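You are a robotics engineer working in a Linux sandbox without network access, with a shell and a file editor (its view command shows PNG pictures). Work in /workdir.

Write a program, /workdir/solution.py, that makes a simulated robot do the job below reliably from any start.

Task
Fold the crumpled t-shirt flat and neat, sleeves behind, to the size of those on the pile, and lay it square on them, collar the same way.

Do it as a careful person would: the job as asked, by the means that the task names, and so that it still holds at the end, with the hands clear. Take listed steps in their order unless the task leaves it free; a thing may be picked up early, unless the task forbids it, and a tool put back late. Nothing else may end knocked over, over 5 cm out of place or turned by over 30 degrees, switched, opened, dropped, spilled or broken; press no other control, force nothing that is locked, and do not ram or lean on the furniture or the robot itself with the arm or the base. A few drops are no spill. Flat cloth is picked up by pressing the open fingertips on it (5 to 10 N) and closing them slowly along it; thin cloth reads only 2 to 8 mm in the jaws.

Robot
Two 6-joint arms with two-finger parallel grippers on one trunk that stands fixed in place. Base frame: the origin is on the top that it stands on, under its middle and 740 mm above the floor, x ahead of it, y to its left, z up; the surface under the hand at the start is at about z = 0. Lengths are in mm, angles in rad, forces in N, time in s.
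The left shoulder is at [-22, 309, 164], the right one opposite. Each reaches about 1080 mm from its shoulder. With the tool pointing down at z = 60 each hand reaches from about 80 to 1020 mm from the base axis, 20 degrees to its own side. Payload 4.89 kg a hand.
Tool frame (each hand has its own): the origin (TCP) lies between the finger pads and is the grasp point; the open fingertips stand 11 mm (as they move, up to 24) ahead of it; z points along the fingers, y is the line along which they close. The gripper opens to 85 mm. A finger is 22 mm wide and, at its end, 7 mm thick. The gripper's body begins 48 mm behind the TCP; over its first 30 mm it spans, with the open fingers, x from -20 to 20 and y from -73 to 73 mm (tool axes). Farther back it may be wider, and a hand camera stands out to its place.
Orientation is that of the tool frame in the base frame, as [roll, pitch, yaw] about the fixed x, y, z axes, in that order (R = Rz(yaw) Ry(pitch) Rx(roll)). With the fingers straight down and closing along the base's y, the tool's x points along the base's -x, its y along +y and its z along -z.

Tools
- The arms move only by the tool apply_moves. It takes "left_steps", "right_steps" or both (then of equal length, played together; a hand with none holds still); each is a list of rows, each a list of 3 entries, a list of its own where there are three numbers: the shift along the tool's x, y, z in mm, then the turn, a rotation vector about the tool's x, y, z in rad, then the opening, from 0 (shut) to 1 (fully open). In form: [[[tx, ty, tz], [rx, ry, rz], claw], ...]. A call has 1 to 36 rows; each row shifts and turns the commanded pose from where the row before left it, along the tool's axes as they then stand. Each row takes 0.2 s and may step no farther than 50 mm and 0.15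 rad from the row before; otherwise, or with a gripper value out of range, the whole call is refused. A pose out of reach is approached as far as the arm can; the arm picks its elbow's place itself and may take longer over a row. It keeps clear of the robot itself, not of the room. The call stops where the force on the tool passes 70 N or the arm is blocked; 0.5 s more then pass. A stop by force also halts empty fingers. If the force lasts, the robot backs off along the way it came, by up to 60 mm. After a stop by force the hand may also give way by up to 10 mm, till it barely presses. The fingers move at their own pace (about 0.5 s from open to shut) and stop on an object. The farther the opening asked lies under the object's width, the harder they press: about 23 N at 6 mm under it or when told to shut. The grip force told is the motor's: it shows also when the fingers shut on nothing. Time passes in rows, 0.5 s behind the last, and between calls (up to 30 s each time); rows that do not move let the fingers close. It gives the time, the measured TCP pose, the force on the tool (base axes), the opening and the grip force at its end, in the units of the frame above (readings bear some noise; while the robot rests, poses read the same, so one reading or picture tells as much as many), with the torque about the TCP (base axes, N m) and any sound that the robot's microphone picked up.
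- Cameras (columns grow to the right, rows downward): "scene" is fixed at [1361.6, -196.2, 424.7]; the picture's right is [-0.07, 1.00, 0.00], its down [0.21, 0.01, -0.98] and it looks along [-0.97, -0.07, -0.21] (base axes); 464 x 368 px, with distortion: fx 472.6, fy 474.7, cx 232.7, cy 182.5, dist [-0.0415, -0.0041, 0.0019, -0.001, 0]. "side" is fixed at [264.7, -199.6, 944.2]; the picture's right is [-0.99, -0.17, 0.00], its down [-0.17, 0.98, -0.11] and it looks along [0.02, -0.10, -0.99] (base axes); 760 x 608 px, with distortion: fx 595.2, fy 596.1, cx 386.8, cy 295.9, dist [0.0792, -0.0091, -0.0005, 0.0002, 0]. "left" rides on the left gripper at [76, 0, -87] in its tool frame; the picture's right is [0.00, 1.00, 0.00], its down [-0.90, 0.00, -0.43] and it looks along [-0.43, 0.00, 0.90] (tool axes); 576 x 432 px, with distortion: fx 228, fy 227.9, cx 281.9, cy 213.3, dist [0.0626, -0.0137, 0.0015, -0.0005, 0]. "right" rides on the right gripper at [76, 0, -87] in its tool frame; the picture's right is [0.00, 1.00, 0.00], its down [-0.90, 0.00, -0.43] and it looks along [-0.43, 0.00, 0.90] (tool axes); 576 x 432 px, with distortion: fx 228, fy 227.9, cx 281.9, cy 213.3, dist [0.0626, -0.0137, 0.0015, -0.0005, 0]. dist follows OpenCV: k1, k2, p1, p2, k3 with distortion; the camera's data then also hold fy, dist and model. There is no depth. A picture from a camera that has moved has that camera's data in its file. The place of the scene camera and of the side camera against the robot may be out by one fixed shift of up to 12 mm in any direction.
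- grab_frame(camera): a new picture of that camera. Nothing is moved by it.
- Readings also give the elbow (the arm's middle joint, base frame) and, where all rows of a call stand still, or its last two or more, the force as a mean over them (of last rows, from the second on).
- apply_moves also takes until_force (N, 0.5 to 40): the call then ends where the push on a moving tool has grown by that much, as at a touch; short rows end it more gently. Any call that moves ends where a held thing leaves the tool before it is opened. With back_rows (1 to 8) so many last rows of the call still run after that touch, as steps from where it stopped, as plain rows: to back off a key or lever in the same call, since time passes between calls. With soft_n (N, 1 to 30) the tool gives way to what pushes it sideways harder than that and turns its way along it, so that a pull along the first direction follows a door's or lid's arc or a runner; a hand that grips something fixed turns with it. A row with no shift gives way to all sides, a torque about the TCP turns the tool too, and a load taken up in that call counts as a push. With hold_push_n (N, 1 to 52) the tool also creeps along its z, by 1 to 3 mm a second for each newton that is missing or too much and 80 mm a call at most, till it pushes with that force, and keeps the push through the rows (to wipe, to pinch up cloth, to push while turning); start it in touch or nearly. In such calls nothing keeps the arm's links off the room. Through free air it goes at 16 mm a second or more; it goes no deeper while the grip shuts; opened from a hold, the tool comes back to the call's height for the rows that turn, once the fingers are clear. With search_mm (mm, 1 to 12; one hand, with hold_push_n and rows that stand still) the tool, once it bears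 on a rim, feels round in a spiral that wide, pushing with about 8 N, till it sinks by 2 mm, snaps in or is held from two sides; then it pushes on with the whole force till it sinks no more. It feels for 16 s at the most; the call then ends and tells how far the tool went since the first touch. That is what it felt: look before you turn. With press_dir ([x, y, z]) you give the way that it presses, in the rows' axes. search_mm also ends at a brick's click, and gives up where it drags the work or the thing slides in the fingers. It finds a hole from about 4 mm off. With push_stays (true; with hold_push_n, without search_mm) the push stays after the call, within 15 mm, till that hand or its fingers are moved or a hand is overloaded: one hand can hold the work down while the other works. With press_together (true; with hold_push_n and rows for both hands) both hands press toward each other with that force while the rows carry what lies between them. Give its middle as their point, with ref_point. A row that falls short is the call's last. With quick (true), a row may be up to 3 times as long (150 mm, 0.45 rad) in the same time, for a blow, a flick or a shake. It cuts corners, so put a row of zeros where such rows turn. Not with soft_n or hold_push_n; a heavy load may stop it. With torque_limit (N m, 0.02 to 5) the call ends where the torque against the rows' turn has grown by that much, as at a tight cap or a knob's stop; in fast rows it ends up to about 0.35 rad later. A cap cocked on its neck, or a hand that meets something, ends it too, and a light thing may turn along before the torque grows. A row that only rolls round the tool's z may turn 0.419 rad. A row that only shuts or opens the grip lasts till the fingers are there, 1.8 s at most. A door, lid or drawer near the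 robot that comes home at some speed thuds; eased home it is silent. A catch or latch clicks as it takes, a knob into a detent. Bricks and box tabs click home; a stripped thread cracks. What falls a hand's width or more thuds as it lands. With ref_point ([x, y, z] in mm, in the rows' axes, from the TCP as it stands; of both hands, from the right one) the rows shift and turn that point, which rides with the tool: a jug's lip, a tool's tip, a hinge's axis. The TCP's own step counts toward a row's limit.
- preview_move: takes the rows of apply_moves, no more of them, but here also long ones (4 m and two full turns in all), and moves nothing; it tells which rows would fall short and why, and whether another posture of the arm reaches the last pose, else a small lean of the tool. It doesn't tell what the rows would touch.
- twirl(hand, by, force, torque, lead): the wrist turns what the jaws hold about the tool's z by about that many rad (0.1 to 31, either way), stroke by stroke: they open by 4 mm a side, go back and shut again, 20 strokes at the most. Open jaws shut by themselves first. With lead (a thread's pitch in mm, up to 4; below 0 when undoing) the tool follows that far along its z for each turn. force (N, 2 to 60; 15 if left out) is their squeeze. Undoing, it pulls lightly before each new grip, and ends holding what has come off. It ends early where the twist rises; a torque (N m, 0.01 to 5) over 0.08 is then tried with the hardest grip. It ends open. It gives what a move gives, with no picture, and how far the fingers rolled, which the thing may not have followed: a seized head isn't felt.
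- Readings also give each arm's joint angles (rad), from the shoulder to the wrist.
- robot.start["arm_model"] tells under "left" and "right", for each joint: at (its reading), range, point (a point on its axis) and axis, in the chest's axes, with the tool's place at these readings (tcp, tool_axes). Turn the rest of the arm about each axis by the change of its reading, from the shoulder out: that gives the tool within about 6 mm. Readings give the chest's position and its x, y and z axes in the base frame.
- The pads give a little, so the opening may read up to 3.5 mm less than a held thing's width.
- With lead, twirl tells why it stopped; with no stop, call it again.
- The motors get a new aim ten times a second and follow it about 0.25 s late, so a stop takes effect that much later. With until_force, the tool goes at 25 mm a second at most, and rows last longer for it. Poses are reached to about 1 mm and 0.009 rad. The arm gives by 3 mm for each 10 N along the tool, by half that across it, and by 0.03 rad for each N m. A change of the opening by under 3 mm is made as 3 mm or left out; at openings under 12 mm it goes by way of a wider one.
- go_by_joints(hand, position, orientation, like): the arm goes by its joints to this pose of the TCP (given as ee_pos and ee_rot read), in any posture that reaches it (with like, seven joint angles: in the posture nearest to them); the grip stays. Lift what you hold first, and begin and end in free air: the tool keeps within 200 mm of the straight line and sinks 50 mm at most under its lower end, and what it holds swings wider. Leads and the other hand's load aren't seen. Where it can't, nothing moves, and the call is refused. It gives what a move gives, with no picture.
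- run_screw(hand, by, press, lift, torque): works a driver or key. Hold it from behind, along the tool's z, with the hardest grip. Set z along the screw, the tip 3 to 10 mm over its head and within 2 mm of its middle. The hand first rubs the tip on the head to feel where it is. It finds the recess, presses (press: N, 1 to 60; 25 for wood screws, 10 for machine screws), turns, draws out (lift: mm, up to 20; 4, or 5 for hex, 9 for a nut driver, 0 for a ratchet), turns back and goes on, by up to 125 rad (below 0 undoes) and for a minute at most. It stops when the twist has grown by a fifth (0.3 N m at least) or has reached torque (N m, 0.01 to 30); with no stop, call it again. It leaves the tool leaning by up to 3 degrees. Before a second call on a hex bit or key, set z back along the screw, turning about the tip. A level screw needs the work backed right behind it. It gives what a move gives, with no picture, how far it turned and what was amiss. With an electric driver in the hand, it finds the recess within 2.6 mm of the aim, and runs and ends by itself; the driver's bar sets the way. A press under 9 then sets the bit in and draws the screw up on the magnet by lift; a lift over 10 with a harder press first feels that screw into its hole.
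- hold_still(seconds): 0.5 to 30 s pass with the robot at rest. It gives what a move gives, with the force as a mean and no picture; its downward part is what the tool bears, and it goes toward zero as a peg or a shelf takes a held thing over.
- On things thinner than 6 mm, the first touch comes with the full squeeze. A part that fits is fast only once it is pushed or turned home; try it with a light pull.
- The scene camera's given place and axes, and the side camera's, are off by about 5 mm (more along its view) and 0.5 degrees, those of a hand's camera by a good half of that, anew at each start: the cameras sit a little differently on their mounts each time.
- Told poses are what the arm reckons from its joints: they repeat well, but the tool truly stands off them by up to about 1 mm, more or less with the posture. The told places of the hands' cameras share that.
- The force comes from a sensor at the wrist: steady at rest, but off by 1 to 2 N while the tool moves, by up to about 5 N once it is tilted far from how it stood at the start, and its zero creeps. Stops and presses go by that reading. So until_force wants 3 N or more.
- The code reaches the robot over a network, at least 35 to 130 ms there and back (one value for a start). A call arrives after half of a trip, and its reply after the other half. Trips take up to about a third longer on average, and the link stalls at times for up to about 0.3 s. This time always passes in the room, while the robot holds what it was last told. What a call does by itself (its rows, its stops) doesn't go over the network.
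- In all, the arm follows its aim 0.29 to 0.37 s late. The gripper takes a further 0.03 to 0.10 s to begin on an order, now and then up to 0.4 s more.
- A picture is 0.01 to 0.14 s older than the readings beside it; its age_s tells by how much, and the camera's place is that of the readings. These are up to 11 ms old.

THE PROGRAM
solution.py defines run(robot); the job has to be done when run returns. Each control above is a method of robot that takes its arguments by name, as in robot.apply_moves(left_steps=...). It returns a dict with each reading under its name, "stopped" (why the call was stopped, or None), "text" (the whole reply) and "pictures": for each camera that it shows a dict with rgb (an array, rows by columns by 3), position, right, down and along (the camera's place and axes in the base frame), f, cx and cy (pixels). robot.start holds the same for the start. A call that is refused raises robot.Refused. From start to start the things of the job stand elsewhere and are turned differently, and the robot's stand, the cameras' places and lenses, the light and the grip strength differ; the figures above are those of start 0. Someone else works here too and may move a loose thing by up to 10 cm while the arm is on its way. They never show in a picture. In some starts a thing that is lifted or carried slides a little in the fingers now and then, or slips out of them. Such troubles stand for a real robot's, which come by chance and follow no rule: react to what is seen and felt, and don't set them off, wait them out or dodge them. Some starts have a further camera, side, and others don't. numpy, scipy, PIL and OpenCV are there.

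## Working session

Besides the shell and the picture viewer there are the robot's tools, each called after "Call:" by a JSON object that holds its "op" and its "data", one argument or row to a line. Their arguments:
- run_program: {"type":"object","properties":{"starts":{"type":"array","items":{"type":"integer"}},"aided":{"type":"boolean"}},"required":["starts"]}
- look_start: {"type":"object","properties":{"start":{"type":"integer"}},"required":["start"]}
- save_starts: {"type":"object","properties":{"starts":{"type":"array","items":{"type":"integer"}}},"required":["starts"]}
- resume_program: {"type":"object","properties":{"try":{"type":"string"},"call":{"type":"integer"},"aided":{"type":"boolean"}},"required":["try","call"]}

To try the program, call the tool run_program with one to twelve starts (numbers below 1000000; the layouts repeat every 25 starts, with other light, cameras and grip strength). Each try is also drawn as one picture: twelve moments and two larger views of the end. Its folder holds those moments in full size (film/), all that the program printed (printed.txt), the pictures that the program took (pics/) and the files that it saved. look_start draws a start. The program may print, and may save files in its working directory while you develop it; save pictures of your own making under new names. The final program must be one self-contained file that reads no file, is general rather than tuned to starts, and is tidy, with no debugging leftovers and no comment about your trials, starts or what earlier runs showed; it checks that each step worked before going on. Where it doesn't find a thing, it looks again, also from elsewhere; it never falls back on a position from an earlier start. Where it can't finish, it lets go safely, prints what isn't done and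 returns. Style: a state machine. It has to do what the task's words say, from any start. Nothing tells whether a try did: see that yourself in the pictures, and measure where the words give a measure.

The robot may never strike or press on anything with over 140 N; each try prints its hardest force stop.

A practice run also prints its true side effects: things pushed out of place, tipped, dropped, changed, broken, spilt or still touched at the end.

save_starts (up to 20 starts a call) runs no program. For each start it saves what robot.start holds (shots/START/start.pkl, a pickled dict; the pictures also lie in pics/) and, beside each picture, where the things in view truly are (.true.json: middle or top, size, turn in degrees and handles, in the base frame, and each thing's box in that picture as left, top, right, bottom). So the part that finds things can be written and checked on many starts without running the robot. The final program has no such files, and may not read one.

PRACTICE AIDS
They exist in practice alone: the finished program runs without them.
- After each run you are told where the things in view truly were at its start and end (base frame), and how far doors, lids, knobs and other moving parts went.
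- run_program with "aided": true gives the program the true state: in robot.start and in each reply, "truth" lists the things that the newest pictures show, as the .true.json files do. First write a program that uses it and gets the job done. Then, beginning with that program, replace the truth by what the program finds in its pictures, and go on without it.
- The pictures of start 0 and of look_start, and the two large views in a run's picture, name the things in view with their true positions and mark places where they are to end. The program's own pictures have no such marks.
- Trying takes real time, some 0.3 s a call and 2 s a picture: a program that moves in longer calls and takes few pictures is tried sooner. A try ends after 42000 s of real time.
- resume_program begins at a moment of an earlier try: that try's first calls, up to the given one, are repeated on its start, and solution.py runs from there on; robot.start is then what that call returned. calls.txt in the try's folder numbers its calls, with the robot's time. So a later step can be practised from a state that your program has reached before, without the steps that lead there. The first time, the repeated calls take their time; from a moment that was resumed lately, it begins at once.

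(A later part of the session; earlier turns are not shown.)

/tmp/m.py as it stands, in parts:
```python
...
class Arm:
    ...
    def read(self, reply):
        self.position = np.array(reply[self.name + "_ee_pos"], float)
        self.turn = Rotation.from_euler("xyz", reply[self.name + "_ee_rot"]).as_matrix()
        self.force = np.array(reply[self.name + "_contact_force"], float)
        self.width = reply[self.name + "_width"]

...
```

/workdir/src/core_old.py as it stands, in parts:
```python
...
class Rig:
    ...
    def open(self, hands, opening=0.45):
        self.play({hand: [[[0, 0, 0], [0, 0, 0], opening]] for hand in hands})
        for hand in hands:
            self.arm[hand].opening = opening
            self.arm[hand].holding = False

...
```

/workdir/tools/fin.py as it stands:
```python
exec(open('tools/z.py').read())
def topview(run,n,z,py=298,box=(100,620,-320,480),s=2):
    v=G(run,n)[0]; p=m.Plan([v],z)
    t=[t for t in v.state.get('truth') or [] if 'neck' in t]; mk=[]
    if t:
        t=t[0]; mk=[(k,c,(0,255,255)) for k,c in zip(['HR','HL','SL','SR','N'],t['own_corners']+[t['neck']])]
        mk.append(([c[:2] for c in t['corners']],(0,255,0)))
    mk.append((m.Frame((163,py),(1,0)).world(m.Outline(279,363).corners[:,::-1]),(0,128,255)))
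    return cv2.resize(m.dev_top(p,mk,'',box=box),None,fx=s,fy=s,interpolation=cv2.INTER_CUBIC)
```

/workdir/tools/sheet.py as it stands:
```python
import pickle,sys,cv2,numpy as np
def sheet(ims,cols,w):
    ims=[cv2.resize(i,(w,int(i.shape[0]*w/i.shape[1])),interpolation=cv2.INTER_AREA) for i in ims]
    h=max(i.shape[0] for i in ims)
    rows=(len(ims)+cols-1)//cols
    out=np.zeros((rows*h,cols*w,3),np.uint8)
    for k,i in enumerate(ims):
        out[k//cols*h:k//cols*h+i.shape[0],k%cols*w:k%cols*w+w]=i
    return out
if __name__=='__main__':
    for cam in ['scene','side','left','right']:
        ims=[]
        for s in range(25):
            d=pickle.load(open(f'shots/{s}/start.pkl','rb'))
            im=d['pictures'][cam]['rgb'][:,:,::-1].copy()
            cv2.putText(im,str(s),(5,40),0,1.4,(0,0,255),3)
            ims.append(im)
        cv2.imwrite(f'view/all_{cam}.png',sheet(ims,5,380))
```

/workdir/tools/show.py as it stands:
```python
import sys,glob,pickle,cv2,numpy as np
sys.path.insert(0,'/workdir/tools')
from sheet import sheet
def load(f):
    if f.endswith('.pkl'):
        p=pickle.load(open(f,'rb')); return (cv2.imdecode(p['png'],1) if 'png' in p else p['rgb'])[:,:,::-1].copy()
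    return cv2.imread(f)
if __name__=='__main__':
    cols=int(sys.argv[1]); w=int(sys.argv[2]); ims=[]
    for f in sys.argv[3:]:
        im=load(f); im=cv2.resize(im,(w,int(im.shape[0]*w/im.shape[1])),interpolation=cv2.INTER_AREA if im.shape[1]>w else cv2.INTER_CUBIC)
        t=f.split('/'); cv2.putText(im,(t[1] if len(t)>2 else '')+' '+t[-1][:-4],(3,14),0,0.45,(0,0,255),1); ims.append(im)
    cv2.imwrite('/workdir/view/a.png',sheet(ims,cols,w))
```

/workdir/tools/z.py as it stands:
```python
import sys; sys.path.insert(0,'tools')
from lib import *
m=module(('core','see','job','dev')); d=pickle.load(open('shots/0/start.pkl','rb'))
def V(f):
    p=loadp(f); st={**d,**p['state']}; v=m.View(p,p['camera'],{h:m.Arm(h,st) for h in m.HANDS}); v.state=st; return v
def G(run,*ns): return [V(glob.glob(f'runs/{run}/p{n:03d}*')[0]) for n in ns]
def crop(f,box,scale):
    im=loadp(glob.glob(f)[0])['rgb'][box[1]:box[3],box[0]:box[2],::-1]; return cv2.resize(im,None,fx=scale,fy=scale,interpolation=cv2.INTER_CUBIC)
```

View /workdir/view/a.png

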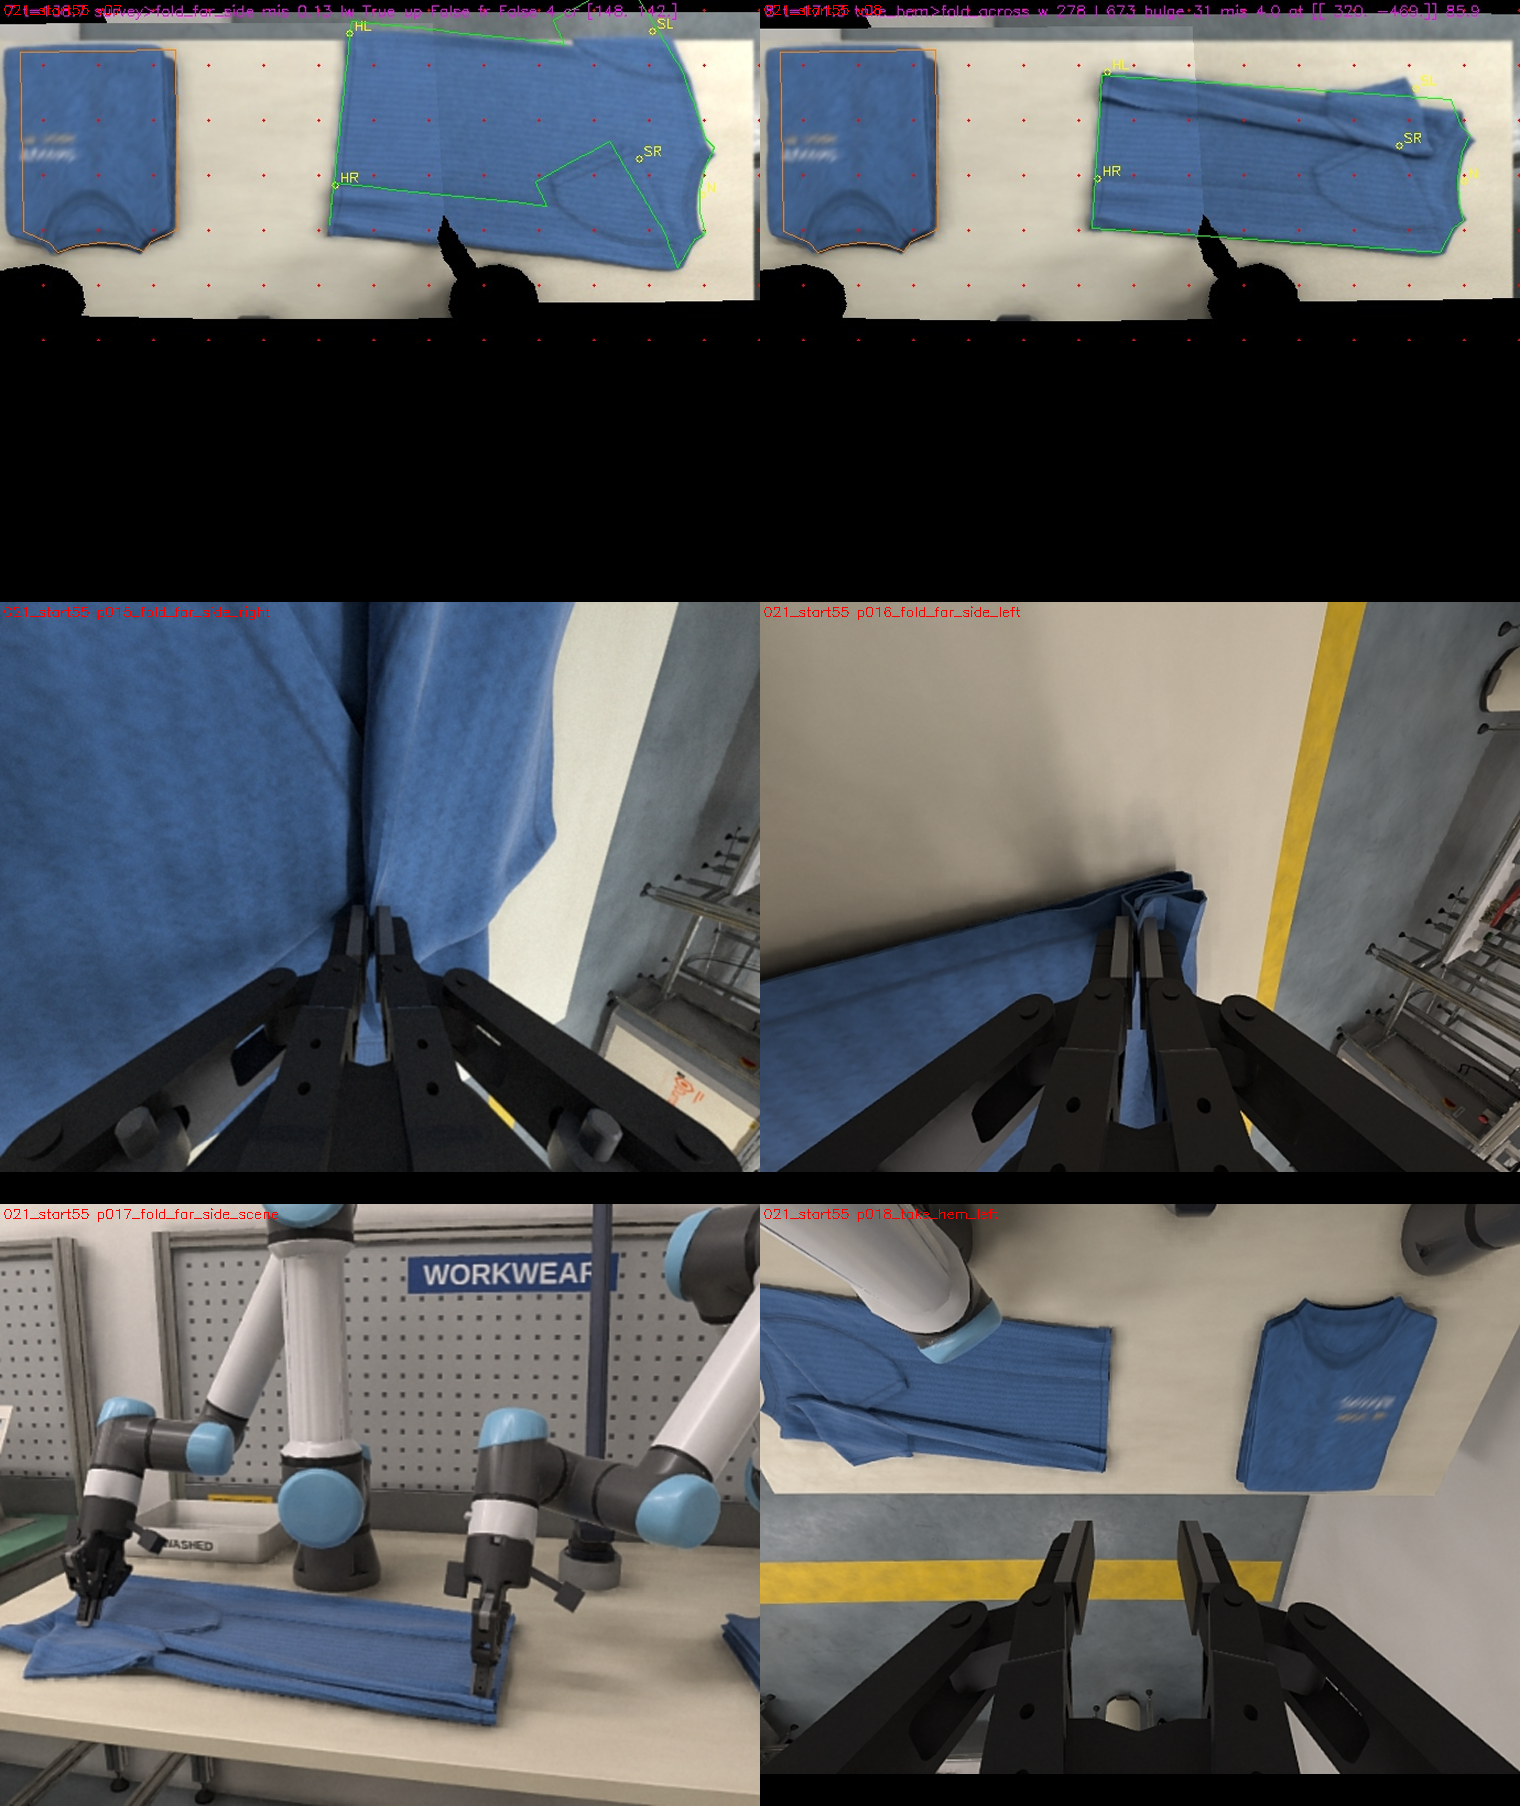

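```bash
cd /workdir; for f in P P2 T V1 X; do echo "=========== $f"; grep -n -A1 '    def ' src/job_$f.py | grep -v '^--' | grep -B1 '"""' | grep -v '^--' | cut -c1-190 | sed -n '/def spread/,$p' ; done; ls -la src/job_*.py; ls runs/01[1-8]_start12 | head -5
```

```text
=========== P
284:    def spread(self):
285-        """Hangs the shirt from both hands beyond the table's edge, and drags it back over the edge to lie flat."""
308:    def fold_far_side(self):
309-        """The shirt lies on its face with the near side folded in: turns the far side and its sleeve over."""
340:    def take_shoulders(self):
341-        """Checks the long strip that the shirt now is, and pinches its two shoulders."""
363:    def pair(self, middle, z, along, lean=(0.0, 0.0)):
364-        """Poses for both hands at the ends of the held edge, which lies square to a heading."""
369:    def over_pile(self, a, height, lean=(0.0, 0.0)):
370-        """The pair of poses so far from the pile's collar end and so high over its top."""
377:    def stack(self):
378-        """Lifts the strip, sets its hem on the pile and lays the rest back over it, collar last."""
397:    def restack(self):
398-        """Hangs the folded shirt from its fold, so that collar and hem fall straight, and lays it down again."""
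426:    def recover(self):
427-        """After a slip or a stop: whatever is still held goes back on the table."""
=========== P2
293:    def spread(self):
294-        """Hangs the shirt from both hands beyond the table's edge, and drags it back over the edge to lie flat."""
323:    def turn_over(self, ends):
324-        """Carries held edges in an arc to these places, the fingers ending turned toward the new fold."""
333:    def fold_far_side(self):
334-        """The shirt lies on its face with the near side folded in: turns the far side and its sleeve over."""
354:    def take_shoulders(self):
355-        """Checks the long strip that the shirt now is, and pinches its two shoulders."""
379:    def pair(self, frame, a, z, lean=(0.0, 0.0)):
380-        """Poses for both hands on a line across some axes, which point the way that the held cloth trails."""
385:    def over_pile(self, a, height, lean=(0.0, 0.0)):
386-        """The pair of poses so far from the pile's collar end and so high over its top."""
392:    def stack(self):
393-        """Lifts the strip, drags its hem half onto the pile and lays the other half back over it, collar last."""
421:    def recover(self):
422-        """After a slip or a stop: whatever is still held goes back on the table."""
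=========== T
292:    def spread(self):
293-        """Hangs the shirt from both hands beyond the table's edge, and drags it back over the edge to lie flat."""
321:    def turn_over(self, ends):
322-        """Carries held edges in an arc to these places, the fingers ending turned toward the new fold."""
331:    def fold_far_side(self):
332-        """The shirt lies on its face with the near side folded in: turns the far side and its sleeve over."""
355:    def take_shoulders(self):
356-        """Checks the long strip that the shirt now is, and pinches its two shoulders."""
376:    def pair(self, frame, a, z, lean=(0.0, 0.0)):
377-        """Poses for both hands on a line across some axes, which point the way that the held cloth trails."""
385:    def fold_across(self):
386-        """Draws the strip to the middle of the table, its hem trailing, and lays the upper half back over the lower."""
403:    def take_fold(self):
404-        """Checks the packet that the shirt now is, and pinches the two ends of its fold."""
420:    def stack(self):
421-        """Hangs the packet by its fold over the pile's collar end and lays it down, the fold last."""
447:    def recover(self):
448-        """After a slip or a stop: whatever is still held goes back on the table."""
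=========== V1
293:    def spread(self):
294-        """Hangs the shirt from both hands beyond the table's edge, and drags it back over the edge to lie flat."""
323:    def turn_over(self, ends):
324-        """Carries held edges in an arc to these places, the fingers ending turned toward the new fold."""
333:    def fold_far_side(self):
334-        """The shirt lies on its face with the near side folded in: turns the far side and its sleeve over."""
354:    def take_shoulders(self):
355-        """Checks the long strip that the shirt now is, and pinches its two shoulders."""
379:    def pair(self, frame, a, z, half_span):
380-        """Poses for both hands on a line across some axes, which point the way that the held cloth trails."""
392:    def pressing_poses(self, frame, z):
393-        """Open hands on the packet's middle line: the left one near the fold, the right one over the hem."""
400:    def turn_packet(self):
401-        """Presses on the packet and slides it round on the table, till it lies beside the pile as the pile lies."""
420:    def take_edge(self):
421-        """Pinches all the layers of the packet's side that faces the pile: over the hem and at the fold."""
429:    def stack(self):
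430-        """Lifts that side over the pile's edge, drags the packet on, and spreads the pinched cloth out again."""
453:    def recover(self):
454-        """After a slip or a stop: whatever is still held goes back on the table."""
=========== X
330:    def spread(self):
331-        """Hangs the shirt from both hands beyond the table's edge, and drags it back over the edge to lie flat."""
355:    def fold_far_side(self):
356-        """The shirt lies on its face with the near side folded in: turns the far side and its sleeve over."""
378:    def take_hem(self):
379-        """Checks the long strip that the shirt now is, and pinches the two corners of its hem."""
391:    def fold_across(self):
392-        """Draws the strip to the middle of the table, its collar trailing, and lays the hem back on the shoulders."""
407:    def take_packet(self):
408-        """Checks the packet that the shirt now is, and pinches its shoulders and the hem that lies on them."""
421:    def stack(self):
422-        """Hangs the packet over the pile's far end and lays it down, face up and the collar last."""
448:    def recover(self):
449-        """After a slip or a stop: whatever is still held goes back on the table."""
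-rw-r--r-- 1 agent agent 22478 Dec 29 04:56 src/job_P.py
-rw-r--r-- 1 agent agent 22856 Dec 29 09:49 src/job_P2.py
-rw-r--r-- 1 agent agent 24204 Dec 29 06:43 src/job_T.py
-rw-r--r-- 1 agent agent 24520 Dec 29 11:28 src/job_V1.py
-rw-r--r-- 1 agent agent 25089 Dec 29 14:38 src/job_X.py
-rw-r--r-- 1 agent agent 26145 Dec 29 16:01 src/job_Y.py
runs/011_start12:
calls.txt
film
film.png
log.txt
```

```bash
cd /workdir; for r in 009_start12 010_start8 011_start12 012_start12 013_start12 014_start12 015_start12 017_start12 018_start12; do echo "== $r"; head -3 runs/$r/calls.txt | cut -c1-100; grep -c . runs/$r/calls.txt; grep '^--\|FINAL' runs/$r/log.txt | cut -c1-200 | tr '\n' ';'; echo; done
```

```text
== 009_start12
1 1.7 s apply_moves
2 1.8 s grab_frame
3 1.9 s grab_frame
34

== 010_start8
1 1.7 s apply_moves
2 1.8 s grab_frame
3 1.9 s grab_frame
34

== 011_start12
1 1.7 s apply_moves
2 1.8 s grab_frame
3 1.9 s grab_frame
38
-- survey at call 0;-- take_side at call 2;-- spread at call 4;-- survey at call 11;
== 012_start12
1 1.7 s apply_moves
2 1.8 s grab_frame
3 1.9 s grab_frame
64
-- survey at call 0;-- take_side at call 2;-- spread at call 4;-- survey at call 8;-- fold_far_side at call 11;-- take_shoulders at call 18;-- stack at call 24;-- inspect at call 37;
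== 013_start12
1 1.7 s apply_moves
2 1.8 s grab_frame
3 1.9 s grab_frame
77
-- take_shoulders at call 0;-- stack at call 4;-- inspect at call 17;-- restack at call 20;-- inspect at call 31;
== 014_start12
1 1.7 s apply_moves
2 1.8 s grab_frame
3 1.9 s grab_frame
66
-- survey at call 0;-- take_side at call 2;-- spread at call 4;-- survey at call 9;-- fold_far_side at call 12;-- take_shoulders at call 16;-- fold_across at call 21;-- take_fold at call 29;-- stack at call 41;-- recover at call 42;
== 015_start12
1 1.7 s apply_moves
2 1.8 s grab_frame
3 1.9 s grab_frame
78
-- take_fold at call 0;-- stack at call 3;-- inspect at call 13;
== 017_start12
1 1.7 s apply_moves
2 1.8 s grab_frame
3 1.9 s grab_frame
79
-- turn_packet at call 1;-- take_edge at call 6;-- stack at call 8;-- inspect at call 17;FINAL {'name': 'blue work t-shirt', 'centre': [387.0, 255.0, 49.0], 'corners': [[546.0, 135.0, 55.0], [508.0, 418.0, 59.0], [194.0, 434.0, 55.0], [224.0, 125.0, 35.0]], 'top_z': 91.0, 'own_corners': [;
== 018_start12
1 1.7 s apply_moves
2 1.8 s grab_frame
3 1.9 s grab_frame
84
-- turn_packet at call 1;-- take_edge at call 6;-- stack at call 8;-- inspect at call 22;FINAL {'name': 'blue work t-shirt', 'centre': [365.0, 296.0, 55.0], 'corners': [[520.0, 412.0, 45.0], [213.0, 469.0, 52.0], [205.0, 150.0, 39.0], [508.0, 153.0, 60.0]], 'top_z': 102.0, 'own_corners': ;
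```

```bash
cd /workdir; ls runs/012_start12 runs/013_start12 runs/014_start12 runs/015_start12 | grep -v '^film\|^pics\|txt\|solution' | tr '\n' ' '; sed -n '/def take_shoulders/,/def recover/p' src/job_P.py; sed -n '/def fold_across/,/def recover/p' src/job_T.py
```

```text
runs/012_start12: p001_survey_left.pkl p002_survey_right.pkl p003_survey_left.pkl p004_survey_right.pkl p005_fold_far_side_right.pkl p006_fold_far_side_left.pkl p007_fold_far_side_scene.pkl p008_take_shoulders_left.pkl p009_take_shoulders_right.pkl p010_stack_right.pkl p011_stack_left.pkl p012_stack_scene.pkl p013_stack_right.pkl p014_stack_left.pkl p015_stack_scene.pkl p016_stack_right.pkl p017_stack_left.pkl p018_stack_scene.pkl p019_inspect_left.pkl p020_inspect_scene.pkl v01.jpg v02.jpg v03.jpg  runs/013_start12: p001_take_shoulders_left.pkl p002_take_shoulders_right.pkl p003_stack_right.pkl p004_stack_left.pkl p005_stack_scene.pkl p006_stack_right.pkl p007_stack_left.pkl p008_stack_scene.pkl p009_stack_right.pkl p010_stack_left.pkl p011_stack_scene.pkl p012_inspect_left.pkl p013_inspect_scene.pkl p014_restack_right.pkl p015_restack_left.pkl p016_restack_scene.pkl p017_inspect_left.pkl p018_inspect_scene.pkl v01.jpg  runs/014_start12: p001_survey_left.pkl p002_survey_right.pkl p003_survey_left.pkl p004_survey_right.pkl p005_take_shoulders_left.pkl p006_take_shoulders_right.pkl p007_fold_across_left.pkl p008_fold_across_right.pkl p009_fold_across_right.pkl p010_fold_across_left.pkl p011_fold_across_scene.pkl p012_take_fold_left.pkl p013_take_fold_left.pkl v01.jpg v02.jpg v03.jpg v04.jpg v05.jpg  runs/015_start12: p001_take_fold_left.pkl p002_stack_right.pkl p003_stack_left.pkl p004_stack_scene.pkl p005_stack_right.pkl p006_stack_left.pkl p007_stack_scene.pkl p008_inspect_left.pkl p009_inspect_scene.pkl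 p010_inspect_right.pkl p011_inspect_left.pkl v01.jpg     def take_shoulders(self):
        """Checks the long strip that the shirt now is, and pinches its two shoulders."""
        self.sight = self.see_shirt(self.views(self.LOOKOUT), 8.0)
        self.strip = strip = Packet(self.sight, collar=self.lay.crease.along)
        if not self.strip_is_neat():
            self.held = self.lay.crease.world(self.lay.held), self.lay.points
            return self.survey
        self.measure_pile()
        self.go(self.LOOKOUT)
        u = strip.width / 2 - self.GRIP_IN
        self.half_span = u
        self.shoulder = (u, Outline.top(strip.width / 2) + self.GRIP_DOWN)
        yaw = heading(strip.frame.along) + QUARTER
        if not self.pinch({hand: self.pinch_pose(hand, strip.frame.world([self.shoulder[1], way * u])[0], yaw + roll)
                           for hand, way, roll in (("left", 1, 0), ("right", -1, math.pi))}):
            self.let_go()
            return self.take_shoulders
        return self.stack

    def strip_is_neat(self):
        strip = self.strip
        return abs(strip.width - self.pile.width) < 20 and strip.bulge < 20 and abs(strip.length - Outline.LENGTH) < 35

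    def pair(self, middle, z, along, lean=(0.0, 0.0)):
        """Poses for both hands at the ends of the held edge, which lies square to a heading."""
        frame = Frame(middle, direction(along))
        return [arm.at([*frame.world([0, -way * self.half_span])[0], z], along - way * QUARTER, prefer=lean)
                for arm, way in ((self.left, 1), (self.right, -1))]

    def over_pile(self, a, height, lean=(0.0, 0.0)):
        """The pair of poses so far from the pile's collar end and so high over its top."""
        frame = self.pile.frame
        return self.pair(frame.world([a, 0])[0], self.pile_top + height, heading(frame.along), lean)

    def sweep(self, pairs, pace):
        self.rig.move(dict(zip(HANDS, zip(*pairs))), pace=pace)

    def stack(self):
        """Lifts the strip, sets its hem on the pile and lays the rest back over it, collar last."""
        length, along = self.pile.length, heading(self.pile.frame.along)
        start, turn = (self.left.pose[:2] + self.right.pose[:2]) / 2, self.left.pose[3] + QUARTER
        hang = Outline.LENGTH - self.shoulder[1] + 35
        tuck = Outline.LENGTH - length - 20
        hem = length - tuck
        first = self.pair(start + [40, 0], 150, turn)
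        self.half_span += 4
        self.sweep([first, self.pair(start + [90, 20], 380, turn - 0.15),
                    self.pair([370, 70], self.pile_top + hang + 30, (turn + along) / 2), self.over_pile(hem, hang + 30)], [45, 60, 50, 30])
        self.hanging()
        self.sweep([self.over_pile(hem + 5, hang - 10), self.over_pile(hem + 50, hang - 45), self.over_pile(length + 45, hang - tuck - 25)], [20, 20, 30])
        self.hanging()
        radius = length - self.shoulder[1] - 4
        arc = [(t, radius * (1 - 0.08 * math.sin(2 * t))) for t in np.linspace(0, QUARTER, 7)[1:]]
        self.sweep([self.over_pile(length - r * math.sin(t), 38 + r * math.cos(t), (0, 0.2 * t / QUARTER)) for t, r in arc], 35)
        self.let_go()
        return self.inspect

    def restack(self):
        """Hangs the folded shirt from its fold, so that collar and hem fall straight, and lays it down again."""
        length = self.pile.length
        self.half_span = self.pile.width / 2 - 22
        lean = np.array([-0.35, 0.0])
        self.sweep([self.over_pile(length - 40, 260, lean)], 70)
        if not self.pinch(dict(zip(HANDS, self.over_pile(self.fold_at - 14, 40, lean)))):
            self.let_go()
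            return self.inspect
        hang, lean = length + 5, np.array([-0.8, 0.22])
        self.half_span += 3
        self.sweep([self.over_pile(length - 60, 110, 0.7 * lean), self.over_pile(30, hang + 30, lean), self.over_pile(0, hang + 45, lean)], [25, 40, 20])
        self.hanging()
        self.sweep([self.over_pile(0, hang + 25, lean), self.over_pile(45, hang - 5, lean), self.over_pile(length / 2 + 20, hang / 2 + 45, lean)], [20, 15, 25])
        self.hanging()
        self.sweep([self.over_pile(length - 50, 100, lean), self.over_pile(length - 4, 34, lean)], [25, 20])
        self.let_go()
        self.sweep([self.over_pile(length + 45, 70, lean)], 25)
        return self.inspect

    def hanging(self):
        pass

    def inspect(self):
        middle = self.pile.frame.world([self.pile.length / 2, 0])[0]
        self.go({"left": [middle[0] + 20, middle[1] - 20, 530], "right": [470, -150, 330]}, None)
        self.rig.picture("left")
        return None

    def recover(self):
    def fold_across(self):
        """Draws the strip to the middle of the table, its hem trailing, and lays the upper half back over the lower."""
        turn = Frame((self.edge - 160, self.pile_side() - 15), (0, -1))
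        first = self.pair(self.strip.frame, self.shoulder - 25, 130)
        self.half_span += 4
        self.sweep([first, self.pair(Frame(turn.origin + [25, 0], turn.along), 110, 400), self.pair(turn, 0, 445), self.pair(turn, 0, 345)], [35, 48, 30, 35])
        self.sight = self.see_shirt([self.rig.picture(hand) for hand in HANDS], 6.0)
        hem = self.sight.end(turn)
        axis = Frame(hem, hem - turn.origin)
        end = 2 * self.pile.length - (Outline.LENGTH - self.LOOP) - self.shoulder - 8
        radius = self.pile.length - self.shoulder
        self.sweep([self.pair(axis, end - radius + r * math.sin(t), 37 + r * math.cos(t), [(0, 0), (0, 0.2 * t)])
                    for t, r in ((t, radius * (1 - 0.08 * math.sin(2 * t))) for t in np.linspace(0, QUARTER, 7)[1:])], 40)
        self.hanging()
        self.let_go()
        self.hem = axis
        return self.take_fold

    def take_fold(self):
        """Checks the packet that the shirt now is, and pinches the two ends of its fold."""
        middle = self.hem.world([-130, 0])[0]
        self.go({"left": [*middle, 450], "right": [450, middle[1] - 330, 330]})
        self.measure_pile()
        self.sight = self.see_shirt(self.views({"left": [middle[0] + 20, middle[1] + 70, 530]}), 12.0)
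        self.packet = packet = Packet(self.sight, collar=self.hem.along)
        self.fold = Frame(packet.frame.world([packet.length, 0])[0], -packet.frame.along)
        self.half_span, self.rolls = packet.width / 2 - self.FOLD_SIDE, (QUARTER, 3 * QUARTER)
        a, b = self.fold.local(self.sight.rim).T
        ends = [np.median(a[(a < 60) & (np.abs(b - way * (self.half_span - 10)) < 12)]) for way in (1, -1)]
        poses = [self.pair(self.fold, end + self.FOLD_IN, 36)[k] for k, end in enumerate(ends)]
        if not self.pinch(dict(zip(HANDS, poses))):
            self.let_go()
            return self.take_fold
        return self.stack

    def stack(self):
        """Hangs the packet by its fold over the pile's collar end and lays it down, the fold last."""
        length, top = self.pile.length, self.pile_top
        pile = Frame(self.pile.frame.world([length, 0])[0], -self.pile.frame.along)
        hang = top + length + 25
        first = self.pair(self.fold, -10, 130 + self.left.pose[2] - 30)
        between = Frame((self.fold.origin + pile.world([length / 2, 0])[0]) / 2, self.fold.along + 0.6 * pile.along)
        self.half_span += 3
        self.sweep([first, self.pair(between, 0, hang + 45), self.pair(pile, length - 100, hang + 45, [(-0.8, 0.1), (-0.8, 0)]),
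                    self.pair(pile, length - 25, hang + 30, [(-1.0, 0.25), (-1.0, 0)])], [30, 48, 40, 20])
        self.hanging()
        self.sweep([self.pair(pile, length - 35, hang, [(-1.0, 0.25), (-1.0, 0)]), self.pair(pile, length - 98, hang - 62, [(-0.95, 0.2), (-0.95, 0)]),
                    self.pair(pile, 40, top + 100, (-0.6, 0)), self.pair(pile, -self.LAY_END, top + 42, (-0.5, 0))], [20, 25, 35, 20])
        self.hanging()
        self.let_go()
        self.sweep([self.pair(pile, -self.LAY_END - 35, top + 100, (-0.5, 0))], 30)
        return self.inspect

    def hanging(self):
        pass

    def inspect(self):
        middle = self.pile.frame.world([self.pile.length / 2, 0])[0]
        self.go({"left": [middle[0] + 20, middle[1] - 20, 530], "right": [470, -150, 330]})
        self.rig.picture("left")
        return None

    def recover(self):
```

```bash
cd /workdir; python tools/show.py 4 480 runs/012_start12/v02.jpg runs/012_start12/v03.jpg runs/012_start12/p012* runs/012_start12/p019* runs/013_start12/p005* runs/013_start12/p008* runs/013_start12/p011* runs/013_start12/p012* runs/014_start12/v03.jpg runs/014_start12/p011* runs/014_start12/p013* runs/015_start12/p004* runs/015_start12/p007* runs/015_start12/p008* runs/013_start12/p016* runs/013_start12/p017*
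```

```text
(no output)
```

View /workdir/view/a.png

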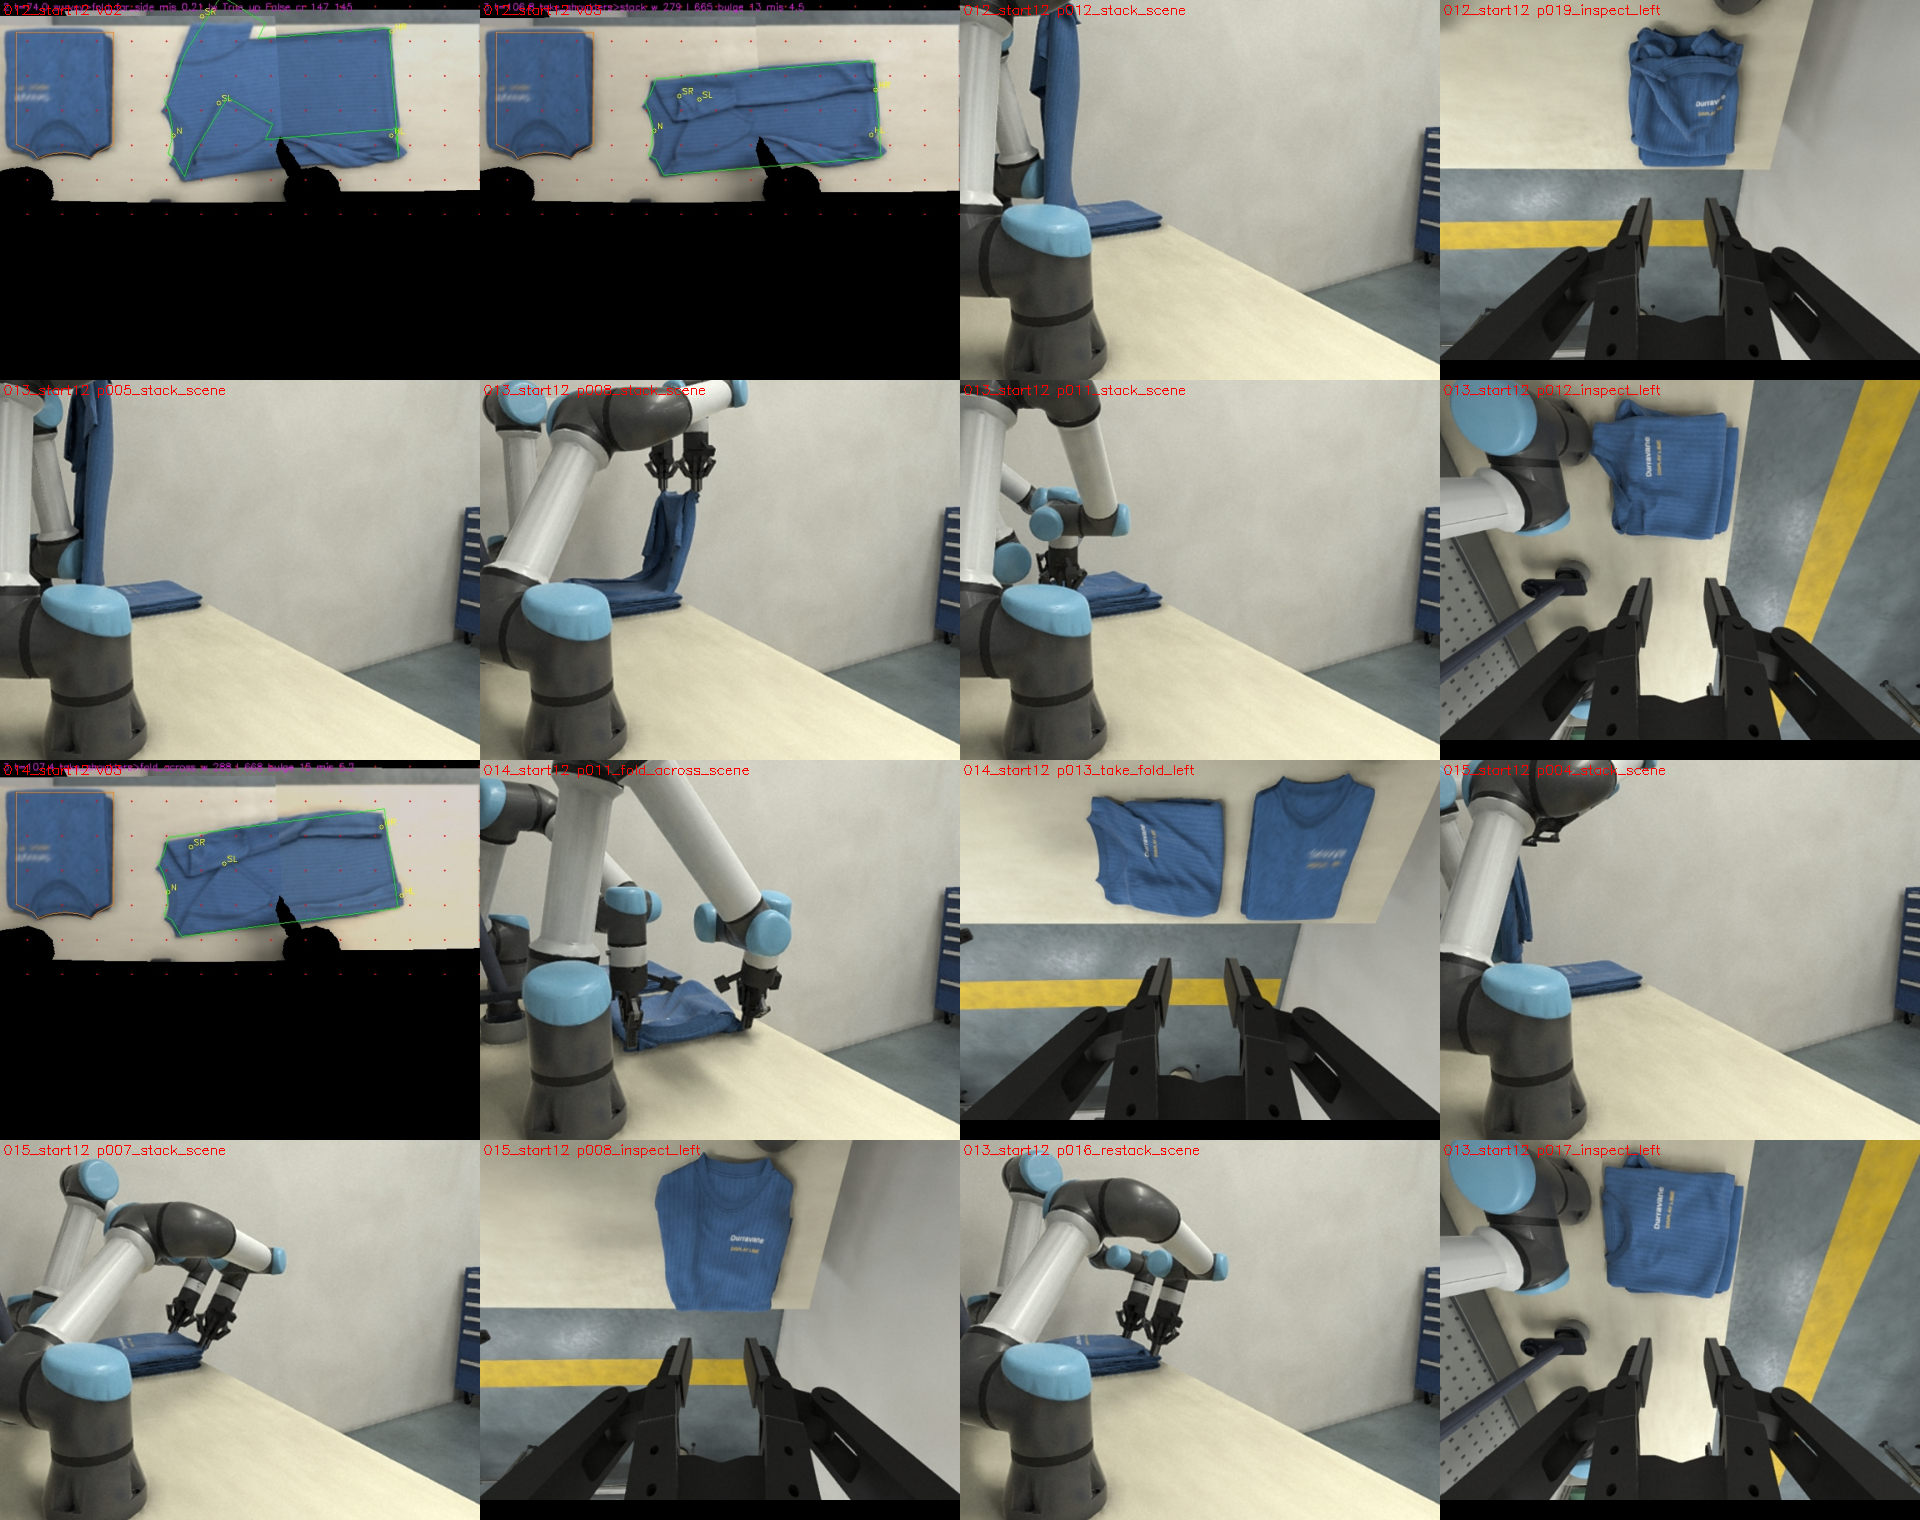

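```bash
cd /workdir; cat > /tmp/a.py <<'E'
exec(open('tools/fin.py').read())
ims=[topview('015_start12',8,50,box=(100,620,60,520)),topview('015_start12',11,50,box=(100,620,60,520)),topview('013_start12',12,50,box=(100,620,60,520)),topview('014_start12',13,10,box=(100,620,-300,160))]
cv2.imwrite('view/a.png',np.hstack(ims))
for r,n in (('015_start12',8),('013_start12',12),('014_start12',13)):
    v=G(r,n)[0]
    for t in v.state['truth']:
        if 'shirt' in t['name'] or 'pile' in t['name']: print(r,{k:t[k] for k in t if k!='box'})
E
python /tmp/a.py; cut -c1-170 runs/015_start12/log.txt; cut -c1-170 runs/014_start12/log.txt | sed -n '/take_shoulders at/,$p'
```

```text
015_start12 {'name': 'blue work t-shirt', 'centre': [365.0, 301.0, 50.0], 'corners': [[530.0, 439.0, 55.0], [209.0, 471.0, 27.0], [199.0, 138.0, 33.0], [528.0, 163.0, 60.0]], 'top_z': 81.0, 'own_corners': [[265.0, 179.0, 54.0], [274.0, 451.0, 5.0], [278.0, 437.0, 47.0], [243.0, 205.0, 40.0]], 'lies_open': 0.36, 'neck': [164.0, 326.0, 41.0]}
013_start12 {'name': 'blue work t-shirt', 'centre': [328.0, 309.0, 52.0], 'corners': [[480.0, 455.0, 45.0], [164.0, 438.0, 47.0], [184.0, 184.0, 74.0], [476.0, 153.0, 58.0]], 'top_z': 92.0, 'own_corners': [[206.0, 270.0, 41.0], [214.0, 438.0, 8.0], [298.0, 390.0, 47.0], [236.0, 251.0, 57.0]], 'lies_open': 0.28, 'neck': [193.0, 318.0, 67.0]}
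014_start12 {'name': 'blue work t-shirt', 'centre': [357.0, -87.0, 16.0], 'corners': [[476.0, -261.0, 9.0], [499.0, 69.0, 20.0], [215.0, 66.0, 12.0], [206.0, -251.0, 23.0]], 'top_z': 55.0, 'own_corners': [[442.0, -172.0, 12.0], [253.0, -196.0, 10.0], [224.0, -167.0, 18.0], [462.0, -188.0, 3.0]], 'lies_open': 0.3, 'neck': [330.0, -278.0, 2.0]}
Tue Dec 29 06:06:30 2026
-- take_fold at call 0
#1 pic 1 left take_fold ([[442, -172, 12], [253, -196, 10], [224, -167, 18], [462, -188, 3], [330, -278, 2]], 0.3)
#2 [   40] t=131.5 take_fold n=16  L[242 60 36] w36.1 F[0.1 0.0 2.0] R[484 60 36] w36.3 F[0.6 -0.2 3.2] 
#3 [  568] t=139.6 take_fold n=9 push L[242 60 35] w7.3 F[0.7 0.3 6.9] R[485 60 36] w8.4 F[-1.0 0.2 7.0] 
   1 t=139.6 take_fold>stack w 287 l 369 bulge 12 mis 6.3
   pile [[344. 298.]] 0.0 279 363 top 38.0 edge 550.0
-- stack at call 3
#4 [  943] t=145.9 stack n=27  L[186 425 452] w3.5 F[0.3 -1.0 -0.7] R[188 175 453] w6.8 F[-2.7 3.3 -2.0] 
#5 pic 2 right stack ([[174, 188, 179], [187, 450, 146], [174, 425, 192], [180, 207, 159], [178, 327, 103]], 0.08)
#6 pic 3 left stack ([[174, 188, 179], [188, 449, 146], [174, 424, 192], [180, 207, 159], [178, 327, 103]], 0.08)
#7 pic 4 scene stack ([[173, 188, 179], [188, 449, 146], [175, 424, 192], [180, 207, 159], [176, 326, 103]], 0.08)
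#8 [ 1251] t=150.9 stack n=20  L[530 424 77] w3.5 F[-1.8 0.4 2.5] R[531 173 77] w7.3 F[-2.2 3.1 1.2] 
#9 pic 5 right stack ([[265, 179, 54], [275, 451, 5], [279, 437, 47], [243, 205, 40], [164, 326, 41]], 0.35)
#10 pic 6 left stack ([[265, 179, 54], [275, 451, 5], [279, 437, 47], [243, 205, 40], [164, 326, 41]], 0.35)
#11 pic 7 scene stack ([[265, 179, 54], [275, 451, 5], [279, 437, 47], [243, 205, 40], [164, 326, 41]], 0.35)
#12 [ 1347] t=152.3 stack n=1  L[530 424 76] w35.6 F[-0.4 0.7 0.1] R[531 173 77] w36.1 F[-1.3 1.8 -0.8] 
#13 [ 1405] t=153.7 stack n=3  L[565 424 134] w35.6 F[-0.5 0.8 -0.2] R[566 173 135] w36.1 F[-1.3 1.5 -1.8] 
-- inspect at call 13
#14 [ 1511] t=156.4 inspect n=9  L[363 281 526] w35.6 F[0.2 0.1 -0.4] R[470 -150 327] w36.1 F[-0.4 0.0 -0.1] 
#15 pic 8 left inspect ([[265, 179, 54], [274, 451, 5], [278, 437, 47], [243, 205, 40], [164, 326, 41]], 0.36)
#16 pic 9 scene inspect ([[265, 179, 54], [274, 451, 5], [278, 437, 47], [243, 205, 40], [164, 326, 41]], 0.36)
#17 pic 10 right inspect ([[265, 179, 54], [274, 451, 5], [278, 437, 47], [243, 205, 40], [164, 326, 41]], 0.36)
#19 pic 11 left inspect ([[265, 179, 54], [274, 451, 5], [278, 437, 47], [243, 205, 40], [164, 326, 41]], 0.36)
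Tue Dec 29 06:31:56 2026
-- take_shoulders at call 16
#17 [  746] t=95.0 take_shoulders n=9  L[301 -81 557] w35.6 F[-0.3 -0.2 -0.5] R[331 -583 557] w35.2 F[0.1 0.9 -0.2] 
#18 pic 5 left take_shoulders ([[427, -617, 28], [228, -675, 20], [321, -165, 8], [368, -70, 13], [238, -4, 2]], 0.55)
#19 pic 6 right take_shoulders ([[427, -617, 28], [228, -675, 20], [321, -165, 8], [368, -70, 13], [238, -4, 2]], 0.55)
#20 [  774] t=99.2 take_shoulders n=16  L[126 -56 28] w35.6 F[-0.2 -0.1 1.3] R[382 -21 30] w35.6 F[0.6 0.1 0.1] 
#21 [ 1014] t=107.4 take_shoulders n=9 push L[126 -56 28] w6.8 F[0.9 -0.5 7.2] R[383 -21 29] w5.9 F[-0.1 -0.6 7.4] 
   3 t=107.4 take_shoulders>fold_across w 288 l 668 bulge 15 mis 5.2
-- fold_across at call 21
#22 [ 1103] t=112.1 fold_across n=19  L[257 138 343] w4.0 F[0.3 -0.3 -0.2] R[523 135 344] w2.0 F[-0.2 0.6 -0.6] 
#23 pic 7 left fold_across ([[445, -175, 28], [245, -201, 20], [292, 45, 148], [546, 112, 169], [373, 166, 326]], 0.31)
#24 pic 8 right fold_across ([[445, -175, 28], [245, -201, 20], [275, 36, 151], [546, 109, 168], [373, 165, 328]], 0.31)
#25 [ 1197] t=116.1 fold_across n=15  L[216 -221 35] w4.0 F[0.0 0.3 2.9] R[481 -251 34] w2.0 F[-2.4 0.7 2.1] 
#26 pic 9 right fold_across ([[444, -175, 11], [248, -201, 5], [220, -173, 15], [464, -191, 2], [334, -216, 38]], 0.27)
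#27 pic 10 left fold_across ([[444, -175, 11], [248, -201, 5], [220, -173, 15], [464, -191, 2], [334, -216, 38]], 0.27)
#28 pic 11 scene fold_across ([[444, -175, 11], [248, -201, 5], [220, -173, 15], [464, -191, 2], [334, -215, 38]], 0.27)
#29 [ 1237] t=117.5 fold_across n=1  L[216 -221 35] w36.1 F[0.1 -0.3 0.8] R[481 -251 34] w36.1 F[-1.4 0.2 0.4] 
   4 t=117.5 fold_across>take_fold hem [ 353. -198.] -96.3
-- take_fold at call 29
#30 [ 1298] t=121.7 take_fold n=16  L[367 -69 448] w36.1 F[0.3 -0.2 -0.5] R[449 -401 326] w36.1 F[0.1 0.5 -0.1] 
#31 [ 1302] t=123.4 take_fold n=5  L[397 263 128] w36.1 F[0.1 -0.2 0.1] R[450 -401 326] w36.1 F[0.1 0.4 -0.6] 
#32 [ 1306] t=125.3 take_fold n=6  L[377 272 527] w36.1 F[-0.2 0.2 -0.5] R[450 -401 326] w36.1 F[-0.2 0.3 -0.7] 
#33 pic 12 left take_fold ([[442, -172, 12], [253, -196, 10], [224, -167, 18], [462, -188, 3], [330, -278, 2]], 0.3)
#34 [ 1310] t=127.1 take_fold n=3  L[388 1 527] w36.1 F[-0.3 0.3 -0.4] R[449 -401 326] w36.1 F[0.1 0.3 -0.2] 
#35 pic 13 left take_fold ([[442, -172, 12], [253, -196, 10], [224, -167, 18], [462, -188, 3], [330, -278, 2]], 0.3)
#36 [ 1335] t=131.2 take_fold n=16  L[242 80 33] w36.3 F[-0.5 0.5 7.0] R[485 64 34] w36.3 F[-0.4 -1.0 6.6] 
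#37 [ 1571] t=139.4 take_fold n=9 push L[242 79 30] w1.5 F[0.3 0.1 6.7] R[486 64 36] w7.7 F[-0.2 0.9 7.2] 
#38 [ 1631] t=141.1 take_fold n=5  L[242 80 30] w44.0 F[0.1 0.5 2.7] R[486 64 36] w7.7 F[-0.4 1.1 7.3] 
#39 [ 1709] t=144.0 take_fold n=9 push L[242 79 29] w2.0 F[0.5 -0.5 8.5] R[486 64 36] w7.7 F[-0.4 1.1 6.9] 
#40 [ 1760] t=145.8 take_fold n=5  L[242 79 29] w52.8 F[-0.4 0.1 2.4] R[486 64 36] w7.7 F[-0.5 1.0 7.1] 
#41 [ 1862] t=149.4 take_fold n=9 push L[242 79 29] w2.0 F[0.2 -0.5 8.6] R[486 64 36] w7.7 F[-0.4 1.4 7.2] 
   5 t=149.4 take_fold>stack w 287 l 369 bulge 12 mis 6.1
   pile [[343. 298.]] 0.5 281 365 top 38.0 edge 550.0
-- stack at call 41
#42 [ 1939] t=152.2 stack n=27  L[247 186 311] w2.0 F[0.1 -0.4 -0.7] R[471 103 314] w6.8 F[0.6 0.2 -0.9] STOP stopped in row 11 (left hand): the arm was blocked (upper ar
     text: the left upper arm leant on something, up to 25 N
-- recover at call 42
Tue Dec 29 05:31:22 2026
```

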